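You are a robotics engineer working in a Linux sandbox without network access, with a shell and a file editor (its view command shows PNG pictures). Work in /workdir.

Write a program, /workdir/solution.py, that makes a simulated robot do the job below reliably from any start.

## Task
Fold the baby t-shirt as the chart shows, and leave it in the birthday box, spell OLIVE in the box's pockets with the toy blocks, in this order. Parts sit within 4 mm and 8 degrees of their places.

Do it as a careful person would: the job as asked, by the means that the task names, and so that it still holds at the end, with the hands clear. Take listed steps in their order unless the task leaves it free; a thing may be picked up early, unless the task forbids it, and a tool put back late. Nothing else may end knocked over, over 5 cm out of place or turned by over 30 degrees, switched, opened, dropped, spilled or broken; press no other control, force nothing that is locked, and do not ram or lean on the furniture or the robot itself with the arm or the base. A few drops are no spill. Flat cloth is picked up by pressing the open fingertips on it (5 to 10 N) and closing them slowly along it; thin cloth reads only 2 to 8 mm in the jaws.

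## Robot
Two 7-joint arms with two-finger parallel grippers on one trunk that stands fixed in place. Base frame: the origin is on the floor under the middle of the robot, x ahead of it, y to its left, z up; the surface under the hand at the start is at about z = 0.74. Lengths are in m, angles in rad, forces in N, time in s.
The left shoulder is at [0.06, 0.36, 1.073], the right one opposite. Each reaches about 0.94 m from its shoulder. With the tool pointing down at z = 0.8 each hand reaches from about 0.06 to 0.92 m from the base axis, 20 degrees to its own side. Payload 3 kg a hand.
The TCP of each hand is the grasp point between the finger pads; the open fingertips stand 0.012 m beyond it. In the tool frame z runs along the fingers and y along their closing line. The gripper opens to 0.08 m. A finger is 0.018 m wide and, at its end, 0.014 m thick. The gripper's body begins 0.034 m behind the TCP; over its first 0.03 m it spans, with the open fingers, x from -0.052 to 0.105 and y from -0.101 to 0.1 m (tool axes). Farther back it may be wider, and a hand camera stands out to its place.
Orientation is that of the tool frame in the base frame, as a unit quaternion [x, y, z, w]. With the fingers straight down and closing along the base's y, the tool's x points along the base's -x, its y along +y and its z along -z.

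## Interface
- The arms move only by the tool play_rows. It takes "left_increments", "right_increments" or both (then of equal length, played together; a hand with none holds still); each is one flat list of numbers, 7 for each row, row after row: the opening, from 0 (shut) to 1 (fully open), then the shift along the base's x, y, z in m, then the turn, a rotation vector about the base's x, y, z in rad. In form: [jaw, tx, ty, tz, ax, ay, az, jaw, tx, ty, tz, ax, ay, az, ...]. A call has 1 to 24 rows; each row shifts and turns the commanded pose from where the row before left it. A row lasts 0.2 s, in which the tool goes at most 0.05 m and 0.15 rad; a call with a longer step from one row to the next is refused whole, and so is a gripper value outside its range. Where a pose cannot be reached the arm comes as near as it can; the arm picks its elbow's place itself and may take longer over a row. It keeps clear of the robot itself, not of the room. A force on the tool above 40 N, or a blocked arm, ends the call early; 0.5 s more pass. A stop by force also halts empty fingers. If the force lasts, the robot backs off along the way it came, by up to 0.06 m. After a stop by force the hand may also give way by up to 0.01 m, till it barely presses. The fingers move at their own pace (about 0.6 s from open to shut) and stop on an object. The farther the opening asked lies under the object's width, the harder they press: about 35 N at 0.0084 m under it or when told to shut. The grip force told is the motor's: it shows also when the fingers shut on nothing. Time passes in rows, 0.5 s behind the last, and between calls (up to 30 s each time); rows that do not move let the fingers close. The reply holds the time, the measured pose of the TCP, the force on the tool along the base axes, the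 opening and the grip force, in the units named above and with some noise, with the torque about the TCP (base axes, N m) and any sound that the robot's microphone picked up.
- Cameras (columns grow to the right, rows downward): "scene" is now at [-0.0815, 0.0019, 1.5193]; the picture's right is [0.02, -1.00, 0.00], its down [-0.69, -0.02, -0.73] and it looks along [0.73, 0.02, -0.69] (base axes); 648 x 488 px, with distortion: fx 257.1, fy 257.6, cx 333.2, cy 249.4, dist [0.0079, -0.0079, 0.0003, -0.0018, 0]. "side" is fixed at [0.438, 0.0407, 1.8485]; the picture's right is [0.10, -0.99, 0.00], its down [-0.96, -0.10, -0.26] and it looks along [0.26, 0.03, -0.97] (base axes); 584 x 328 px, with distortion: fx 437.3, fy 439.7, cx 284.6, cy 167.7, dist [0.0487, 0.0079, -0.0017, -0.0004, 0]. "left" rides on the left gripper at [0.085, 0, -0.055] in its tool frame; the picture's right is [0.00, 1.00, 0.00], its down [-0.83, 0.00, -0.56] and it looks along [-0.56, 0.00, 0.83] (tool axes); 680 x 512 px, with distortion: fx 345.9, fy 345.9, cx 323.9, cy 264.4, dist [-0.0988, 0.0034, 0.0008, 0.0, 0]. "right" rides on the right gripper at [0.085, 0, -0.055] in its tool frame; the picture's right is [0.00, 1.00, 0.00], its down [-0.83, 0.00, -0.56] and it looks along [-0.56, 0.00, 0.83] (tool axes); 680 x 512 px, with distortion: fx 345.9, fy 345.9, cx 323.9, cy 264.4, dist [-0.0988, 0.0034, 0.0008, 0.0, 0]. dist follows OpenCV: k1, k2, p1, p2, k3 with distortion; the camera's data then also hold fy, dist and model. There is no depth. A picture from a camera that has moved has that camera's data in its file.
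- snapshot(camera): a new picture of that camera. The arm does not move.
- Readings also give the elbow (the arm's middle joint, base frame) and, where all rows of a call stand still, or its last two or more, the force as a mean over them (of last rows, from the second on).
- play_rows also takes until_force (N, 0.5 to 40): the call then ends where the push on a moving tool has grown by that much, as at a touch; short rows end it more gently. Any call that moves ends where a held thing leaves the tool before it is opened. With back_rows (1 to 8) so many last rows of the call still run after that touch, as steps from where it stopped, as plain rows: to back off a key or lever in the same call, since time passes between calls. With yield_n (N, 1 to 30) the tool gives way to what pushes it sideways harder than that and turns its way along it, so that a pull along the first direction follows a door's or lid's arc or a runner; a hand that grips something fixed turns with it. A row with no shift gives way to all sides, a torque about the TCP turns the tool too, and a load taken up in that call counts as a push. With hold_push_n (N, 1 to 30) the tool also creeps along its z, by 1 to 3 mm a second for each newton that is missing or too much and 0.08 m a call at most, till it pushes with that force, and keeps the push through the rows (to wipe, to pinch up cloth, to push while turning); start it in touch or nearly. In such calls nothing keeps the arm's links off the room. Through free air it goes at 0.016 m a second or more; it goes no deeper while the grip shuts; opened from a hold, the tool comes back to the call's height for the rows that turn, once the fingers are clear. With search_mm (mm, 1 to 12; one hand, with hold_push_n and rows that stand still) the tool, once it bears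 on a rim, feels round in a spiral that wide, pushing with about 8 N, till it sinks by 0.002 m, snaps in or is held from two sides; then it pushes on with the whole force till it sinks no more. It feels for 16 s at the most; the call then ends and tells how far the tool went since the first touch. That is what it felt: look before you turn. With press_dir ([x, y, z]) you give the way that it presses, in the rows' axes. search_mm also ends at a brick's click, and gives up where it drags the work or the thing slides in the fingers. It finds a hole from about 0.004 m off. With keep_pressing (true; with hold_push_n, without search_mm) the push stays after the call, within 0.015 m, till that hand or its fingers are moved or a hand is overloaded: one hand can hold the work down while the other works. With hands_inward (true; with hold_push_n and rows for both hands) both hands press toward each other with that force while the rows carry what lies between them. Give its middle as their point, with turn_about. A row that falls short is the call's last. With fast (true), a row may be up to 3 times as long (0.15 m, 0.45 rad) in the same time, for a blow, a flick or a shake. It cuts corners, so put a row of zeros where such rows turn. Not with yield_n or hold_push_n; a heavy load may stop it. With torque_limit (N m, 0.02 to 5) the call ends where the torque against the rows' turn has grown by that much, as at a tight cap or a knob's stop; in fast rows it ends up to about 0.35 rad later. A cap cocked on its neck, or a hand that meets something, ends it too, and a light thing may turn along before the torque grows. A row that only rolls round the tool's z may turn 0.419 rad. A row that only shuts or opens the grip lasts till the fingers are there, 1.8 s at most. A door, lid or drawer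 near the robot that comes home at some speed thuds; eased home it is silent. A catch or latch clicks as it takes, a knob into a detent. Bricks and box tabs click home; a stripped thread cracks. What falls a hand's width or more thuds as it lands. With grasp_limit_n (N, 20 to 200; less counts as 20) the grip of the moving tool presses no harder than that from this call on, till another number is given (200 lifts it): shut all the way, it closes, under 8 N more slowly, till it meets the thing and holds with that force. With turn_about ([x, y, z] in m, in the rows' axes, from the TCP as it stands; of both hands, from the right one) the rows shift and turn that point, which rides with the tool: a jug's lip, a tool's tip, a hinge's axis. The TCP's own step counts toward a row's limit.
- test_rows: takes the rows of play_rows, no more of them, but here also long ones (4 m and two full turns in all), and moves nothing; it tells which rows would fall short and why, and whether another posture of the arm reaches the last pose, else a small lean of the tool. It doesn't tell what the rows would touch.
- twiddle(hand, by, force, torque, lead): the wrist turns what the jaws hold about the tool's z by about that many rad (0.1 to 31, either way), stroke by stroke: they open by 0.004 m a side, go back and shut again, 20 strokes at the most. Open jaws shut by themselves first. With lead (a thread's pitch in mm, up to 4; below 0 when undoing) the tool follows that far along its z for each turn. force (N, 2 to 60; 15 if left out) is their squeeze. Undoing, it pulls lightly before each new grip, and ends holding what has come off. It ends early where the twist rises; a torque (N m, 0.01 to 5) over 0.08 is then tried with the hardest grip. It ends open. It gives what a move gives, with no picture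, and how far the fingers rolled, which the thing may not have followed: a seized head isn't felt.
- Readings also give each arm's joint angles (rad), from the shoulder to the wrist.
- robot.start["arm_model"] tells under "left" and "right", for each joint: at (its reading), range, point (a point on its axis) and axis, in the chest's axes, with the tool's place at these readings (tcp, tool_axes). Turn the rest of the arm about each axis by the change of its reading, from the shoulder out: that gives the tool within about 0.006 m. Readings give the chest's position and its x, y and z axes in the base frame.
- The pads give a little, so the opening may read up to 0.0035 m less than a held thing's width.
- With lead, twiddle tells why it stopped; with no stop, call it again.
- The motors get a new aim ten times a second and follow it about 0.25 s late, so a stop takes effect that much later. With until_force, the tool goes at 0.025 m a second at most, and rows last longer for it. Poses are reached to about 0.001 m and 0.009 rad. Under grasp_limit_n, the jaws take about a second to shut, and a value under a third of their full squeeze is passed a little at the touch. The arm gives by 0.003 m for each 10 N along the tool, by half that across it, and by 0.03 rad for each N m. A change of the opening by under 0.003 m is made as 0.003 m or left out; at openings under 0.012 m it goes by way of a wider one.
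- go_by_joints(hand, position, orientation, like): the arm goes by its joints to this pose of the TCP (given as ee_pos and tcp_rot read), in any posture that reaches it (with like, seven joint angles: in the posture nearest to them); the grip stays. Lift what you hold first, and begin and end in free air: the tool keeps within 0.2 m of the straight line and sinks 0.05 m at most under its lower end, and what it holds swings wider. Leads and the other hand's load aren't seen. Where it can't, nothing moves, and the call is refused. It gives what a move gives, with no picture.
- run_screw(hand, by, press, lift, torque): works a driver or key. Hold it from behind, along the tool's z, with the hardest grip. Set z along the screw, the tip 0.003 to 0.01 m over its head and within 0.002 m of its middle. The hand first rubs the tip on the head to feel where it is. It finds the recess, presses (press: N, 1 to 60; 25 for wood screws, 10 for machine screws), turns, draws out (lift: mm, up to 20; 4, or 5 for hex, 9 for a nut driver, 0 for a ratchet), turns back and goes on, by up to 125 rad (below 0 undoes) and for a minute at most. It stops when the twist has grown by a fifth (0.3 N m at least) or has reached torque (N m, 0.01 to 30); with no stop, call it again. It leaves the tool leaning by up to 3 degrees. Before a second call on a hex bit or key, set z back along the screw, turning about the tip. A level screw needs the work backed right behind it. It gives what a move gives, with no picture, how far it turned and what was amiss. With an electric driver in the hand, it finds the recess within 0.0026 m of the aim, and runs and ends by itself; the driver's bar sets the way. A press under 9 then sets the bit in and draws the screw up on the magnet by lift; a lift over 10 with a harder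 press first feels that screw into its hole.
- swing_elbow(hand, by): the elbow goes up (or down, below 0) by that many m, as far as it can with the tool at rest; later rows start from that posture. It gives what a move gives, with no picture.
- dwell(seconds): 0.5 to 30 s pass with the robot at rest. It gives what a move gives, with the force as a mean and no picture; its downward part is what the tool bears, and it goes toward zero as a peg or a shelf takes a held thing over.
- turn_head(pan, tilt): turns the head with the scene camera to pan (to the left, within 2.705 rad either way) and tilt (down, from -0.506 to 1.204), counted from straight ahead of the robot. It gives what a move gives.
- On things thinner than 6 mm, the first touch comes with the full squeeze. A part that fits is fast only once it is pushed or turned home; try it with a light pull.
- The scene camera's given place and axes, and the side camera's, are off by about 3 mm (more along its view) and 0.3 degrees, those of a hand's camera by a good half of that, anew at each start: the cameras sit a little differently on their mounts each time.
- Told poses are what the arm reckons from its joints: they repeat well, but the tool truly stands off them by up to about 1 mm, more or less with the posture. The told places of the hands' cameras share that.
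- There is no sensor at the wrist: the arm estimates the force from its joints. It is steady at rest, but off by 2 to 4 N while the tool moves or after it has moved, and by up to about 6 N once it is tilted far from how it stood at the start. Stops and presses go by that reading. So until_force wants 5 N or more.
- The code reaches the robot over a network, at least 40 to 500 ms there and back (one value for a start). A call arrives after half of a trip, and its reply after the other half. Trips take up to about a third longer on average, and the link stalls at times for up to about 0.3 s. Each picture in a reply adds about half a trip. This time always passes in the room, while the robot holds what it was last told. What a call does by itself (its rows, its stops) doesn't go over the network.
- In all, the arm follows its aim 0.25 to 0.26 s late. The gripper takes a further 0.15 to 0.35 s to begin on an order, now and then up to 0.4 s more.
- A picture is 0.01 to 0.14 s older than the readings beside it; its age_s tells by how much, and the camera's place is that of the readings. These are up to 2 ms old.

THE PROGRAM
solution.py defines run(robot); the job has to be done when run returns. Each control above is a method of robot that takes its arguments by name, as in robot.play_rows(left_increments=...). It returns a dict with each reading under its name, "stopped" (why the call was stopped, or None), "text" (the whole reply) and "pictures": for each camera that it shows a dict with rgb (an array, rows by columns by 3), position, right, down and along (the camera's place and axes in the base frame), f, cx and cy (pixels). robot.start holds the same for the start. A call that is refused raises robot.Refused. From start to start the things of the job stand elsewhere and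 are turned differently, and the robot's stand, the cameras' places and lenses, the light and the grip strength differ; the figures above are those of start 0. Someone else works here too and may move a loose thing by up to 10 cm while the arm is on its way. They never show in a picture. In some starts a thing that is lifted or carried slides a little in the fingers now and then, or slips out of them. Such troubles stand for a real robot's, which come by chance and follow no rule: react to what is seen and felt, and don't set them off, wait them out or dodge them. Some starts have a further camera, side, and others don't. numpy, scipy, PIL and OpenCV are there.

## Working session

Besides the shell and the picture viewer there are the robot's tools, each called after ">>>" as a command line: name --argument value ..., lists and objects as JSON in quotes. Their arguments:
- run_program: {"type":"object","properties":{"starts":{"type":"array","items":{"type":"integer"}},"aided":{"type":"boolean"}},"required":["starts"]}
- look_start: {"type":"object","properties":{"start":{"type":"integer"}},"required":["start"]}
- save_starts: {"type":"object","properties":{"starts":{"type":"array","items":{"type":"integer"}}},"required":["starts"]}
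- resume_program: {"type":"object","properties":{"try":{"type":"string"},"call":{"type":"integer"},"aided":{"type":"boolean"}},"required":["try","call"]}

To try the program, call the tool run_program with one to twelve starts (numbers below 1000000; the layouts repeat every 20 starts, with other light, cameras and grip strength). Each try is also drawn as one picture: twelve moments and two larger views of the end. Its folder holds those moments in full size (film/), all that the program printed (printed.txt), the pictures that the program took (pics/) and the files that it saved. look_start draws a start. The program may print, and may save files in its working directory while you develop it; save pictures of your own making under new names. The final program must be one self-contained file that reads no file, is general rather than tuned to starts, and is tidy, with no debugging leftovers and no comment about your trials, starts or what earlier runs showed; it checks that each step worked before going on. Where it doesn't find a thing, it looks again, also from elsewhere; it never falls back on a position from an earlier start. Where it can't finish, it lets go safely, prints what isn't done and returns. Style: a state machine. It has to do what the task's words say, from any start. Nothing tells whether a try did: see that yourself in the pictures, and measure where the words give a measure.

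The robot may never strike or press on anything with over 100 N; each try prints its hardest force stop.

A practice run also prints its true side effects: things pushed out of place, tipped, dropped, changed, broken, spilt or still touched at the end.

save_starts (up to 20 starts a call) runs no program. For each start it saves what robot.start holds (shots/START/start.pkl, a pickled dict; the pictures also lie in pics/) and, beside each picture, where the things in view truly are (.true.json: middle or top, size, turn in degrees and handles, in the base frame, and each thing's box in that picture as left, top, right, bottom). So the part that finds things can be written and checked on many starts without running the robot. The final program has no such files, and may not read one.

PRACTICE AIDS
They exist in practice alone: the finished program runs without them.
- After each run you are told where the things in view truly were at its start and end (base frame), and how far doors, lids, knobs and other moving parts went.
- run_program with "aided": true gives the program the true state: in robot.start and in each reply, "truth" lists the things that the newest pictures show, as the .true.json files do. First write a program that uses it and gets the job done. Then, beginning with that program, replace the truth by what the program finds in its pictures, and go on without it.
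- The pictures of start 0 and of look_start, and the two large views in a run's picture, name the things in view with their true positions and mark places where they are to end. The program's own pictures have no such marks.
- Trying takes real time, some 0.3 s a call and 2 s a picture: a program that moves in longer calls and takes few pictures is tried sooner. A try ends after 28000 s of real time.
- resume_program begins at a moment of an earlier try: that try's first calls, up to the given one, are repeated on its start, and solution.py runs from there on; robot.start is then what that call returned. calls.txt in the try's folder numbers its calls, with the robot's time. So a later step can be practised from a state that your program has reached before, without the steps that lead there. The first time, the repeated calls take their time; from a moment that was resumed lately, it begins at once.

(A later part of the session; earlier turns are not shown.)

View /workdir/v/a.png

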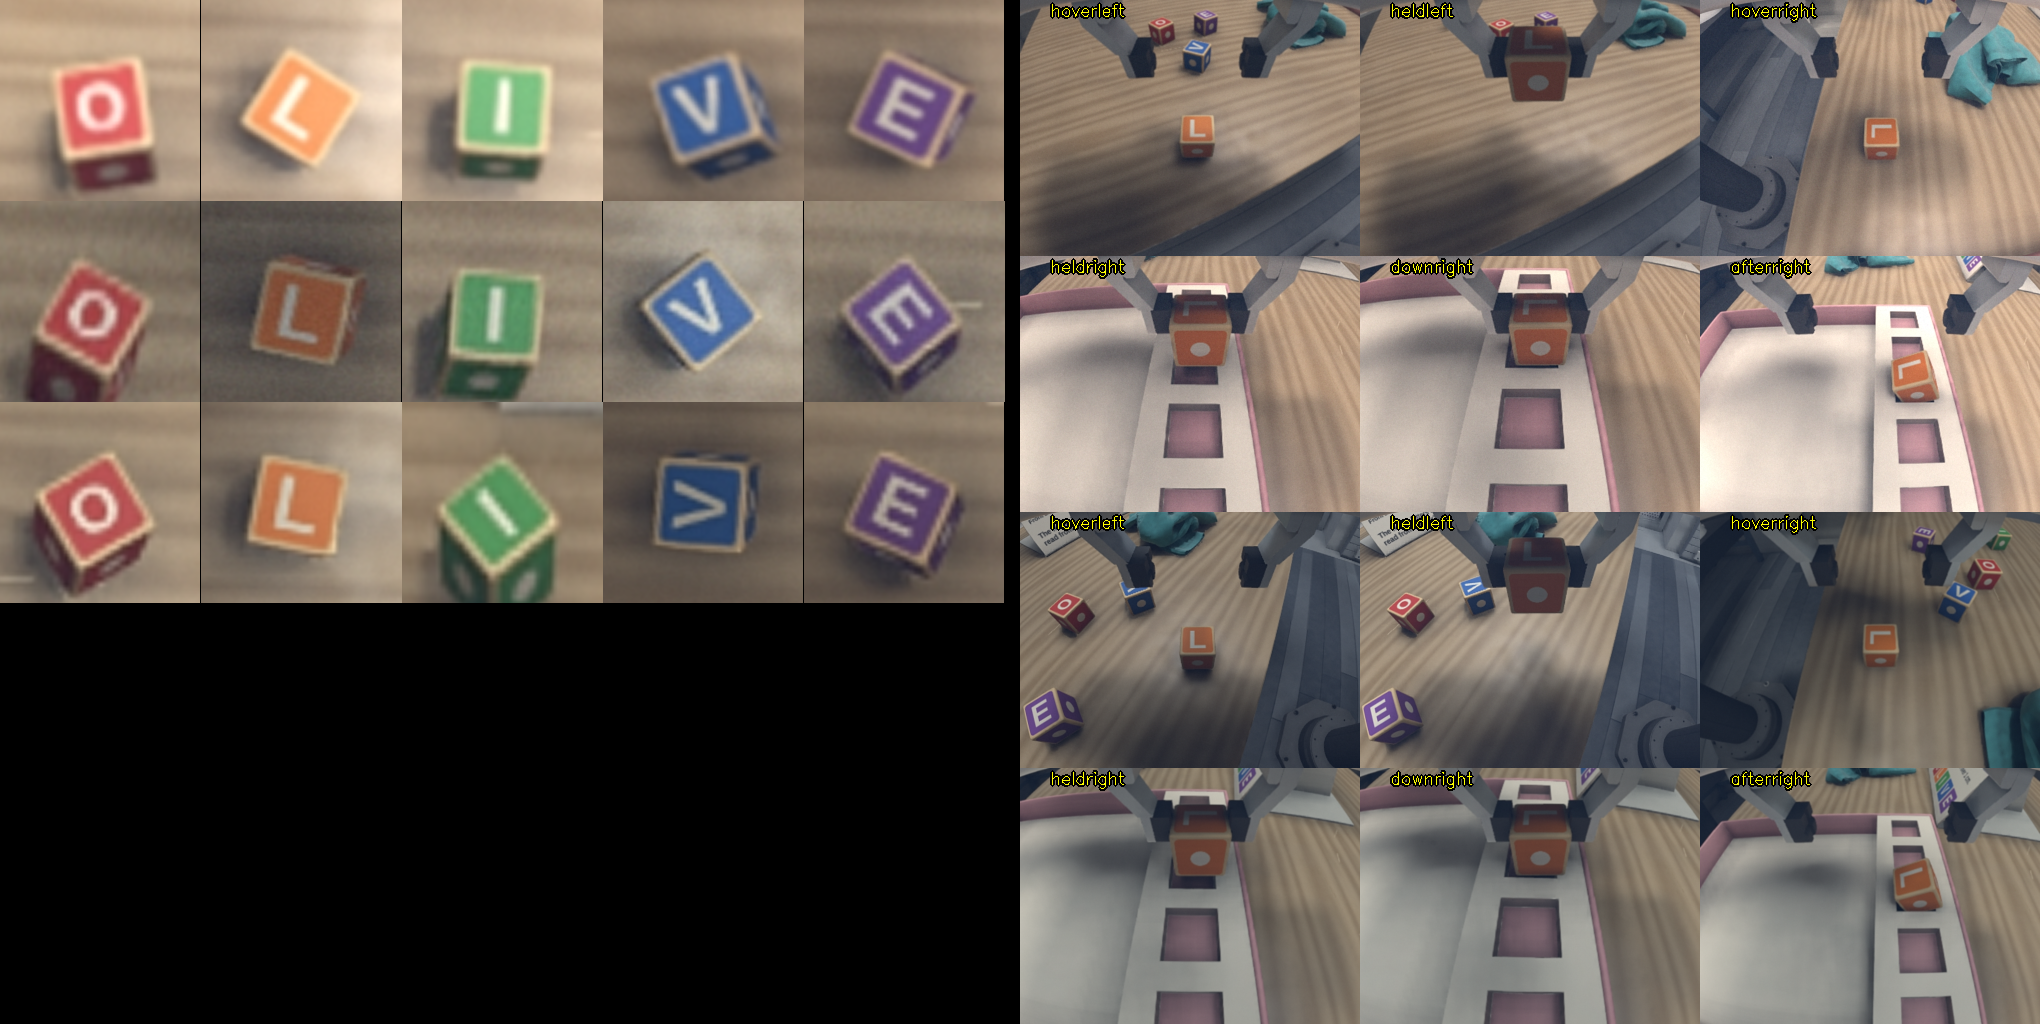

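```bash
cd /workdir && ls && wc -l src/*.py && cat mk.sh && cat src/a_base.py
```

```text
exp009.py
exp010.py
exp013.py
fake.py
fake2.py
fin.py
lg.py
lib0.py
lib1.py
lib2.py
lib3.py
log.txt
m.py
mk.sh
o.py
pics
runs
seq.py
shots
solution.py
src
start0
summ.py
t1.py
t2.py
t3.py
t4.py
t5.py
t6.py
t7.py
t8.py
t9.py
v
vis.py
wrap_shirt.py
  334 src/a_base.py
   80 src/b_shirt_vision.py
   49 src/c_box_vision.py
   20 src/d_room.py
  287 src/e_shirt.py
  770 total
#!/bin/bash
# mk.sh extra files...
cd /workdir
python3 - "$@" <<'P'
import glob,sys
parts=[open(f).read().strip('\n') for f in sorted(glob.glob('src/*.py'))]
open('vis.py','w').write('\n\n\n'.join(parts)+'\n')
open('solution.py','w').write('\n\n\n'.join(parts+[open(f).read().strip('\n') for f in sys.argv[1:]])+'\n')
P
"""Fold the baby t-shirt into the birthday box, then spell OLIVE in the box's pockets.

The job is a state machine (class Job). Every state looks, acts and names the next state;
the next look is the check of what the last state did.
Lengths are in m, angles in degrees, forces in N.
"""
from collections import Counter

import cv2
import numpy as np
from scipy.optimize import least_squares
from scipy.spatial import cKDTree
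from scipy.spatial.transform import Rotation

# ---------------------------------------------------------------- robot and table

HANDS = ("left", "right")
SIDE = {"left": 1, "right": -1}
SHOULDER = {"left": np.array([0.06, 0.36, 1.073]), "right": np.array([0.06, -0.36, 1.073])}
WRIST_BACK, WRIST_ASIDE, MAX_STRETCH = 0.207, 0.088, 0.708
CAMERA_ON_TOOL = np.array([0.085, 0.0, -0.055])
FINGERS_DOWN = Rotation.from_quat([0, 1, 0, 0])
FULL_OPENING = 0.08
TABLE = 0.74


class Trouble(Exception):
    """A step did not work out."""


class Slipped(Trouble):
    """What a hand held has left it."""


# ---------------------------------------------------------------- plane geometry

def unit(v):
    v = np.asarray(v, float)
    return v / max(np.linalg.norm(v), 1e-9)


def heading(angle):
    return np.array([np.cos(np.radians(angle)), np.sin(np.radians(angle))])


def angle_of(v):
    return np.degrees(np.arctan2(v[1], v[0]))


def turned(points, angle):
    c, s = heading(angle)
    return np.asarray(points, float) @ np.array([[c, s], [-s, c]])


def wrapped(angle, middle=0.0, period=360.0):
    return (angle - middle + period / 2) % period - period / 2 + middle


def extreme(points, direction):
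    return points[np.argmax(points @ np.asarray(direction, float))]


class Frame:
    """A place on the table: an origin, an axis u, and an axis v to the left of u."""

    def __init__(self, origin, angle):
        self.origin, self.angle = np.array(origin, float), float(angle)
        self.u, self.v = heading(angle), heading(angle + 90)

    def world(self, points):
        return turned(points, self.angle) + self.origin

    def local(self, points):
        return turned(np.asarray(points) - self.origin, -self.angle)

    def toward(self, other, part):
        return Frame(self.origin + part * (other.origin - self.origin),
                     self.angle + part * wrapped(other.angle - self.angle))


# ---------------------------------------------------------------- arms

def pose(place, z, yaw, lean=(0, 0)):
    """A tool pose. At yaw 0 the jaws close along y; lean tells where the wrist tips, and how far."""
    return np.array([place[0], place[1], z, yaw, lean[0], lean[1]], float)


def raised(p, by):
    return p + [0, 0, by, 0, 0, 0]


def at_height(p, z):
    return raised(p, z - p[2])


def swing(lean):
    lean = np.radians(lean)
    return Rotation.from_rotvec(np.stack([-lean[..., 1], lean[..., 0], 0 * lean[..., 0]], -1))


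def rotation_of(p):
    return swing(p[4:]) * Rotation.from_euler("z", p[3], degrees=True) * FINGERS_DOWN


def stretch(hand, position, leans):
    """How far the arm has to stretch for a tool position, for each of the leans."""
    axis = swing(leans).apply([0, 0, -1])
    back = SHOULDER[hand] - (position - WRIST_BACK * axis)
    along = (back * axis).sum(-1)
    aside = np.linalg.norm(back - along[..., None] * axis, axis=-1)
    return np.hypot(along, aside - WRIST_ASIDE)


def in_reach(hand, p):
    """The pose, leaned toward the shoulder as far as is needed to reach it."""
    leans = p[4:] + np.arange(0, 56, 0.5)[:, None] * unit(SHOULDER[hand][:2] - p[:2])
    good = stretch(hand, p[:3], leans) <= MAX_STRETCH
    if not good.any():
        raise Trouble(f"{np.round(p[:3], 2)} is out of the {hand} hand's reach")
    return np.concatenate([p[:4], leans[np.argmax(good)]])


def camera_pose(place, z, yaw, tip=0.0):
    """The tool pose that puts a hand's camera at a place, tipped toward looking straight down."""
    p = pose(place, z, yaw, tip * heading(yaw))
    p[:3] -= rotation_of(p).apply(CAMERA_ON_TOOL)
    return p


class Arms:
    """Moves the two hands through poses and keeps the newest readings."""

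    def __init__(self, robot):
        self.robot = robot
        self.reading = robot.start if "left_ee_pos" in robot.start else robot.dwell(seconds=0.5)
        self.jaw = {h: 0.0 if self.grip(h) > 3 else min(1.0, self.width(h) / FULL_OPENING) for h in HANDS}
        self.mount_errors = {h: [] for h in HANDS}

    def width(self, hand):
        return self.reading[hand + "_width"]

    def grip(self, hand):
        return self.reading[hand + "_grip_force"]

    def pose(self, hand):
        rotation = Rotation.from_quat(self.reading[hand + "_tcp_rot"])
        up = -rotation.apply([0, 0, 1])
        lean = np.degrees(np.arccos(min(up[2], 1.0))) * unit(up[:2])
        ahead = -(swing(lean).inv() * rotation).apply([1, 0, 0])
        yaw = wrapped(angle_of(ahead), -70 * SIDE[hand])
        return np.array([*self.reading[hand + "_ee_pos"], yaw, *lean])

    def picture(self, camera):
        """A new picture; that of a hand's camera comes with the camera's corrected place."""
        picture = self.robot.snapshot(camera=camera)["pictures"][camera]
        if camera not in HANDS:
            return picture
        errors = self.mount_errors[camera]
        if self.width(camera) > FULL_OPENING - 0.0005:
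            errors.append(mount_error(picture))
        if not errors:
            return picture
        shift = rotation_of(self.pose(camera)).apply(np.median(errors, axis=0))
        return dict(picture, position=np.asarray(picture["position"]) + shift)

    def play(self, rows, **options):
        """Plays rows (a list for each hand); tells why they were stopped, or None."""
        count = len(next(iter(rows.values())))
        for first in range(0, count, 24):
            part = {h: rows[h][first:first + 24] for h in rows}
            increments = {h + "_increments": [float(x) for row in part[h] for x in row] for h in part}
            self.reading = self.robot.play_rows(**increments, **options)
            self.jaw.update({h: part[h][-1][0] for h in part})
            if self.reading["stopped"]:
                return self.reading["stopped"]
        return None

    def set_jaws(self, hands, *openings, **options):
        return self.play({h: [[opening] + [0] * 6 for opening in openings] for h in hands}, **options)

    @staticmethod
    def leg(hand, start, end, count):
        """Shifts and turns that lead from one pose to another in so many rows."""
        poses = [start] + [in_reach(hand, start + (end - start) * k / count) for k in range(1, count)] + [end]
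        turns = [rotation_of(p) for p in poses]
        return np.array([[*(q[:3] - p[:3]), *(b * a.inv()).as_rotvec()]
                         for p, q, a, b in zip(poses, poses[1:], turns, turns[1:])])

    def move(self, paths, jaw=None, step=0.049, exact=True, **options):
        """Takes each hand through its list of poses, in step with the other."""
        now = {h: self.pose(h) for h in paths}
        rows = {h: [] for h in paths}
        for goals in zip(*paths.values()):
            goal = {h: in_reach(h, p) for h, p in zip(paths, goals)}
            count = int(max(max(np.linalg.norm(goal[h][:3] - now[h][:3]) / step,
                                np.linalg.norm(goal[h][3:] - now[h][3:]) / 8.4) for h in paths)) + 1
            while True:
                legs = {h: self.leg(h, now[h], goal[h], count) for h in paths}
                if max(np.linalg.norm(leg[:, 3:], axis=1).max() for leg in legs.values()) < 0.149:
                    break
                count += 1
                if count > 80:
                    raise Trouble("there is no smooth way to a pose")
            for h in paths:
                opening = jaw.get(h) if isinstance(jaw, dict) else jaw
                rows[h] += [[self.jaw[h] if opening is None else opening, *row] for row in legs[h]]
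            now = goal
        stopped = self.play(rows, **options)
        if stopped and "left the tool" in stopped:
            raise Slipped(stopped)
        if stopped and "until_force" not in options:
            raise Trouble(stopped)
        if exact and not options and any(np.linalg.norm(self.pose(h)[:3] - now[h][:3]) > 0.01 for h in paths):
            raise Trouble("a hand fell short of its pose")
        return stopped

    def go(self, hand, *poses, **options):
        return self.move({hand: poses}, **options)

    def rise(self, hands, z):
        low = [h for h in hands if self.pose(h)[2] < z - 0.005]
        if low:
            self.move({h: [at_height(self.pose(h), z)] for h in low})

    def let_go(self):
        """Opens the hands a little where they are and lifts them clear."""
        self.play({h: [[min(1.0, self.width(h) / FULL_OPENING + 0.25)] + [0] * 6] for h in HANDS})
        self.rise(HANDS, 0.86)


# ---------------------------------------------------------------- pictures

def project(picture, points):
    """Pixels of points in the base frame."""
    ray = points - np.asarray(picture["position"])
    depth = np.maximum(ray @ np.asarray(picture["along"]), 1e-3)
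    x, y = ray @ np.asarray(picture["right"]) / depth, ray @ np.asarray(picture["down"]) / depth
    k1, k2, p1, p2, k3 = picture.get("dist", [0] * 5)
    r2 = np.minimum(x * x + y * y, 2.5)
    gain = 1 + r2 * (k1 + r2 * (k2 + r2 * k3))
    column = picture["cx"] + picture["f"] * (x * gain + 2 * p1 * x * y + p2 * (r2 + 2 * x * x))
    row = picture["cy"] + picture.get("fy", picture["f"]) * (y * gain + p1 * (r2 + 2 * y * y) + 2 * p2 * x * y)
    return np.stack([column, row], -1)


def colours_at(picture, points):
    """The picture's colours at a two-dimensional array of points; black where it does not reach."""
    pixels = project(picture, points).astype(np.float32)
    return cv2.remap(picture["rgb"].astype(np.float32), pixels[..., 0], pixels[..., 1], cv2.INTER_LINEAR)


def peak_of(values, places):
    k = int(np.clip(np.argmax(values), 1, len(values) - 2))
    before, top, after = values[k - 1:k + 2]
    return places[k] + (places[1] - places[0]) * np.clip(0.5 * (after - before) / max(2 * top - before - after, 1e-9), -1, 1)


def mount_error(picture):
    """How far a hand's camera sits off its told place (tool axes), from where it sees the open pads."""
    face, pad_back, pad_end = 0.009, 0.04956, 0.0104
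    camera = dict(picture, position=CAMERA_ON_TOOL, right=[0, 1, 0], down=[-0.829, 0, -0.559], along=[-0.559, 0, 0.829])
    z, y = np.arange(-0.008, 0.022, 0.0002), np.arange(-0.06, 0.06, 0.0002)
    zs, ys = np.meshgrid(z, y, indexing="ij")
    grey = cv2.GaussianBlur(colours_at(camera, np.dstack([0 * ys + face, ys, zs])).mean(-1), (0, 0), 2)
    rise_z, rise_y = np.gradient(np.log(grey + 10))
    backs, ends = [], []
    for side in (1, -1):
        near = np.abs(side * y - pad_back) < 0.0045
        backs.append(peak_of(side * rise_y[(z > -0.002) & (z < 0.005)].mean(0)[near], y[near]))
        near = np.abs(z - pad_end) < 0.006
        profile = rise_z[:, np.abs(backs[-1] - side * 0.0045 - y) < 0.0025].mean(1)[near]
        ends.append((profile.max(), peak_of(profile, z[near])))
    scale = (backs[0] - backs[1]) / 2 / pad_back
    error = [(CAMERA_ON_TOOL[0] - face) * (1 / scale - 1), -np.mean(backs) / scale,
             pad_end - CAMERA_ON_TOOL[2] - (max(ends)[1] - CAMERA_ON_TOOL[2]) / scale]
    return np.clip(error, -0.004, 0.004)


class TopView:
    """A picture redrawn as seen from straight above, true to scale at height z. Rows run along x."""

    def __init__(self, picture, z, middle, half, pixel=0.001, blur=1.0):
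        self.pixel = pixel
        self.corner = np.asarray(middle, float) - half
        x, y = (np.arange(0, 2 * h, pixel) for h in np.broadcast_to(half, 2))
        self.places = np.stack(np.meshgrid(x, y, indexing="ij"), -1) + self.corner
        image = colours_at(picture, np.dstack([self.places, np.full(self.places.shape[:2], z)]))
        self.seen = image.sum(-1) > 0
        self.image = cv2.GaussianBlur(image, (0, 0), blur)
        self.r, self.g, self.b = np.moveaxis(self.image / (self.image.sum(-1, keepdims=True) + 20), -1, 0)

    def outlines(self, mask, least_area=0.0):
        """The outlines of a mask's patches, the largest first."""
        contours, _ = cv2.findContours(mask.astype(np.uint8), cv2.RETR_EXTERNAL, cv2.CHAIN_APPROX_NONE)
        contours = [c for c in contours if cv2.contourArea(c) * self.pixel ** 2 > least_area]
        return [c[:, 0, ::-1] * self.pixel + self.corner for c in sorted(contours, key=cv2.contourArea, reverse=True)]

    def sample(self, layer, places):
        """A layer of this view at a two-dimensional array of places."""
        cells = ((places - self.corner) / self.pixel).astype(np.float32)
        return cv2.remap(layer.astype(np.float32), cells[..., 1], cells[..., 0], cv2.INTER_LINEAR,
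                         borderMode=cv2.BORDER_REPLICATE)

    def best_frame(self, layer, points, weights, guess, shift, turn):
        """The frame near a guess in which the weighted points gather the most of a layer, and that sum."""
        grid = np.linspace(-1, 1, 9)
        offsets = np.stack(np.meshgrid(grid, grid), -1).reshape(-1, 1, 2)
        while shift > self.pixel / 3:
            angles = guess.angle + turn * grid[::2]
            sums = np.array([self.sample(layer, guess.origin + shift * offsets + turned(points, a)) @ weights
                             for a in angles])
            i, k = np.unravel_index(np.argmax(sums), sums.shape)
            guess = Frame(guess.origin + shift * offsets[k, 0], angles[i])
            shift, turn = shift / 2.5, turn / 2
        return guess, sums[i, k]


def opened(mask, size):
    return cv2.morphologyEx(mask.astype(np.uint8), cv2.MORPH_OPEN, np.ones((size, size))) > 0


def closed(mask, size):
    return cv2.morphologyEx(mask.astype(np.uint8), cv2.MORPH_CLOSE, np.ones((size, size))) > 0


def area_of(outline):
    return cv2.contourArea(outline.astype(np.float32))


def middle_of(outline):
    moments = cv2.moments((outline * 1000).astype(np.float32))
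    return np.array([moments["m10"], moments["m01"]]) / moments["m00"] / 1000
```

```bash
cd /workdir && cat src/b_shirt_vision.py src/c_box_vision.py src/d_room.py
```

```text
# ---------------------------------------------------------------- seeing the shirt

# The flat shirt's left half: u runs from the hem to the collar, whose tips lie at u = 0.
SHIRT_HALF = np.array([[-0.012, 0.0], [-0.008, 0.028], [0.0, 0.042], [-0.022, 0.075], [-0.073, 0.205],
                       [-0.146, 0.172], [-0.141, 0.131], [-0.340, 0.124], [-0.340, 0.0]])
SHIRT_LENGTH, HEM_HALF = 0.34, 0.124


def along_polygon(corners, spacing=0.005):
    return np.concatenate([np.linspace(a, b, int(np.linalg.norm(b - a) / spacing) + 1, endpoint=False)
                           for a, b in zip(corners, corners[1:])])


SHIRT_EDGE = np.concatenate([along_polygon(SHIRT_HALF), along_polygon(SHIRT_HALF * [1, -1])])


def shirt_outline(picture, near, z, pixel=0.001, half=0.33):
    view = TopView(picture, z, near, half, pixel)
    teal = (view.g - view.r > 0.07) & (np.abs(view.b - view.g) < 0.065)
    outlines = view.outlines(opened(teal, 3), 0.008)
    return outlines[0] if outlines else None


def table_edge(picture, y):
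    """The x at which the wood begins, or None."""
    view = TopView(picture, TABLE, (0.55, y), (0.2, 0.25), 0.002)
    wood = (view.r - view.b > 0.035) & (view.r > view.g)
    floor = view.seen & (view.b > view.r - 0.01) & (view.g - view.r < 0.05)
    steps = np.array([(wood[k:k + 6].mean(0) * floor[k - 6:k].mean(0)).mean() for k in range(6, len(wood) - 6)])
    return view.places[6 + np.argmax(steps), 0, 0] if steps.max() > 0.15 else None


def fit_shirt(outline, edge, template, guesses):
    """Lays the flat shirt's edge on an outline; gives its frame and the share of the edge that fits."""
    tree = cKDTree(outline)

    def misses(x):
        points = Frame(x[:2], x[2]).world(template)
        return np.where(points[:, 0] > edge + 0.005, tree.query(points)[0], 0.004)

    def share(x):
        on_table = Frame(x[:2], x[2]).world(template)[:, 0] > edge + 0.005
        return (misses(x)[on_table] < 0.007).sum() / max(on_table.sum(), 0.7 * len(template))

    fits = []
    for guess in guesses:
        x = np.array([*guess.origin, guess.angle])
        for scale in (0.02, 0.003):
            x = least_squares(misses, x, loss="cauchy", f_scale=scale, x_scale=[0.01, 0.01, 3],
                              diff_step=1e-3, max_nfev=25).x
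        fits.append(x)
    best = max(fits, key=share)
    return Frame(best[:2], best[2]), share(best)


def reach_at(points, u, side, band=0.004):
    """How far an outline (in a frame's axes) reaches to one side at a given u."""
    near = points[np.abs(points[:, 0] - u) < band]
    if not len(near):
        raise Trouble("the shirt is shorter than it should be")
    return (side * near[:, 1]).max()


def end_at(points, v, side):
    """How far an outline (in a frame's axes) reaches ahead (side 1) or back (-1) at a given v."""
    return side * reach_at(points[:, ::-1], v, side)


def fit_band(outline, angle, trim=(0.02, 0.04)):
    """The frame of a band of cloth that runs about along angle, with its origin in the middle."""
    frame = Frame(middle_of(outline), angle)
    for _ in range(3):
        points = frame.local(outline)
        stations = np.linspace(points[:, 0].min() + trim[0], points[:, 0].max() - trim[1], 20)
        middles = [(reach_at(points, u, 1) - reach_at(points, u, -1)) / 2 for u in stations]
        slope, offset = np.polyfit(stations, middles, 1)
        frame = Frame(frame.world([0, offset]), frame.angle + np.degrees(np.arctan(slope)))
    return frame


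# ---------------------------------------------------------------- seeing the box

# The box's frame has its origin in the middle pocket; u points from the box's front to its back.
BOX_MIDDLE, BOX_FRONT, BOX_SIDE = -0.116, -0.267, 0.126
BOX_FLOOR, RIM, POCKET_FLOOR = 0.744, 0.772, 0.762
POCKETS = np.array([[0.0, 0.096 - 0.048 * k] for k in range(5)])
POCKET = 0.033


def square(side, count=8):
    """Points on a square's sides, clear of its corners."""
    line = np.stack([np.full(count, side / 2), np.linspace(-0.012, 0.012, count)], -1)
    return np.concatenate([turned(line, a) for a in (0, 90, 180, 270)])


def pink_places(picture, near, half, pixel):
    view = TopView(picture, RIM, near, half, pixel, blur=0.7)
    pink = (view.r - view.g > 0.035) & (view.r - view.g < 0.17) & (view.b - view.g > -0.012) & (view.r > view.b)
    count, labels, stats, _ = cv2.connectedComponentsWithStats(closed(pink, 5).astype(np.uint8))
    long_ones = [k for k in range(1, count) if stats[k, 2:4].max() * pixel > 0.09]
    return view.places[np.isin(labels, long_ones) & pink]


def fit_pockets(picture, guess, which, shift, pixel):
    """The box's frame from the rims of some pockets, and how clearly they showed."""
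    view = TopView(picture, RIM, guess.origin, 0.15, pixel)
    gap = 2 * pixel
    points = np.concatenate([POCKETS[k] + square(POCKET + side * gap) for side in (1, -1) for k in which])
    weights = np.repeat([2, -2], len(points) // 2) / len(points)
    green = np.where(view.seen, view.image[..., 1], np.median(view.image[..., 1]))
    return view.best_frame(np.log(green + 10), points, weights, guess, shift, 2.0)


def find_box(picture, near, empty=range(5)):
    """The box's frame, in a picture taken from above it; or None."""
    pink = pink_places(picture, near, 0.28, 0.001)
    if len(pink) < 500:
        return None
    angle = wrapped(cv2.minAreaRect(pink.astype(np.float32))[2], 0, 90)
    low, high = np.percentile(turned(pink, -angle), (0.5, 99.5), axis=0)
    if abs(high[1] - low[1] - 2 * BOX_SIDE - 0.008) > 0.015:
        return None
    frame = Frame(turned([low[0] - BOX_FRONT + 0.004, (low[1] + high[1]) / 2], angle), angle)
    if not len(empty):
        return frame
    frame, clearness = fit_pockets(picture, frame, empty, 0.008, 0.001)
    return frame if clearness > 0.08 else None


# ---------------------------------------------------------------- where things are

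class Room:
    """Keeps track of the table's edge, the heap and the box."""

    def __init__(self, arms):
        self.arms = arms
        picture = arms.robot.start["pictures"]["scene"]
        self.heap = middle_of(shirt_outline(picture, (0.72, 0.0), 0.76, 0.003, (0.22, 0.6)))
        self.edge = table_edge(picture, self.heap[1])
        pink = pink_places(picture, (0.73, -0.1), (0.25, 0.65), 0.003)
        pink = pink[pink[:, 1] < self.heap[1]]
        self.box = Frame((pink[:, 0].min() - BOX_FRONT, (pink[:, 1].min() + pink[:, 1].max()) / 2), 0)

    def look_at_box(self):
        middle = self.box.world([BOX_MIDDLE, 0])
        self.arms.go("right", camera_pose(middle - (0.065, 0), 1.08, 0, 16), jaw=1.0)
        self.box = find_box(self.arms.picture("right"), middle) or self.box
        print("    box", self.box.origin, self.box.angle)
        return self.box
```

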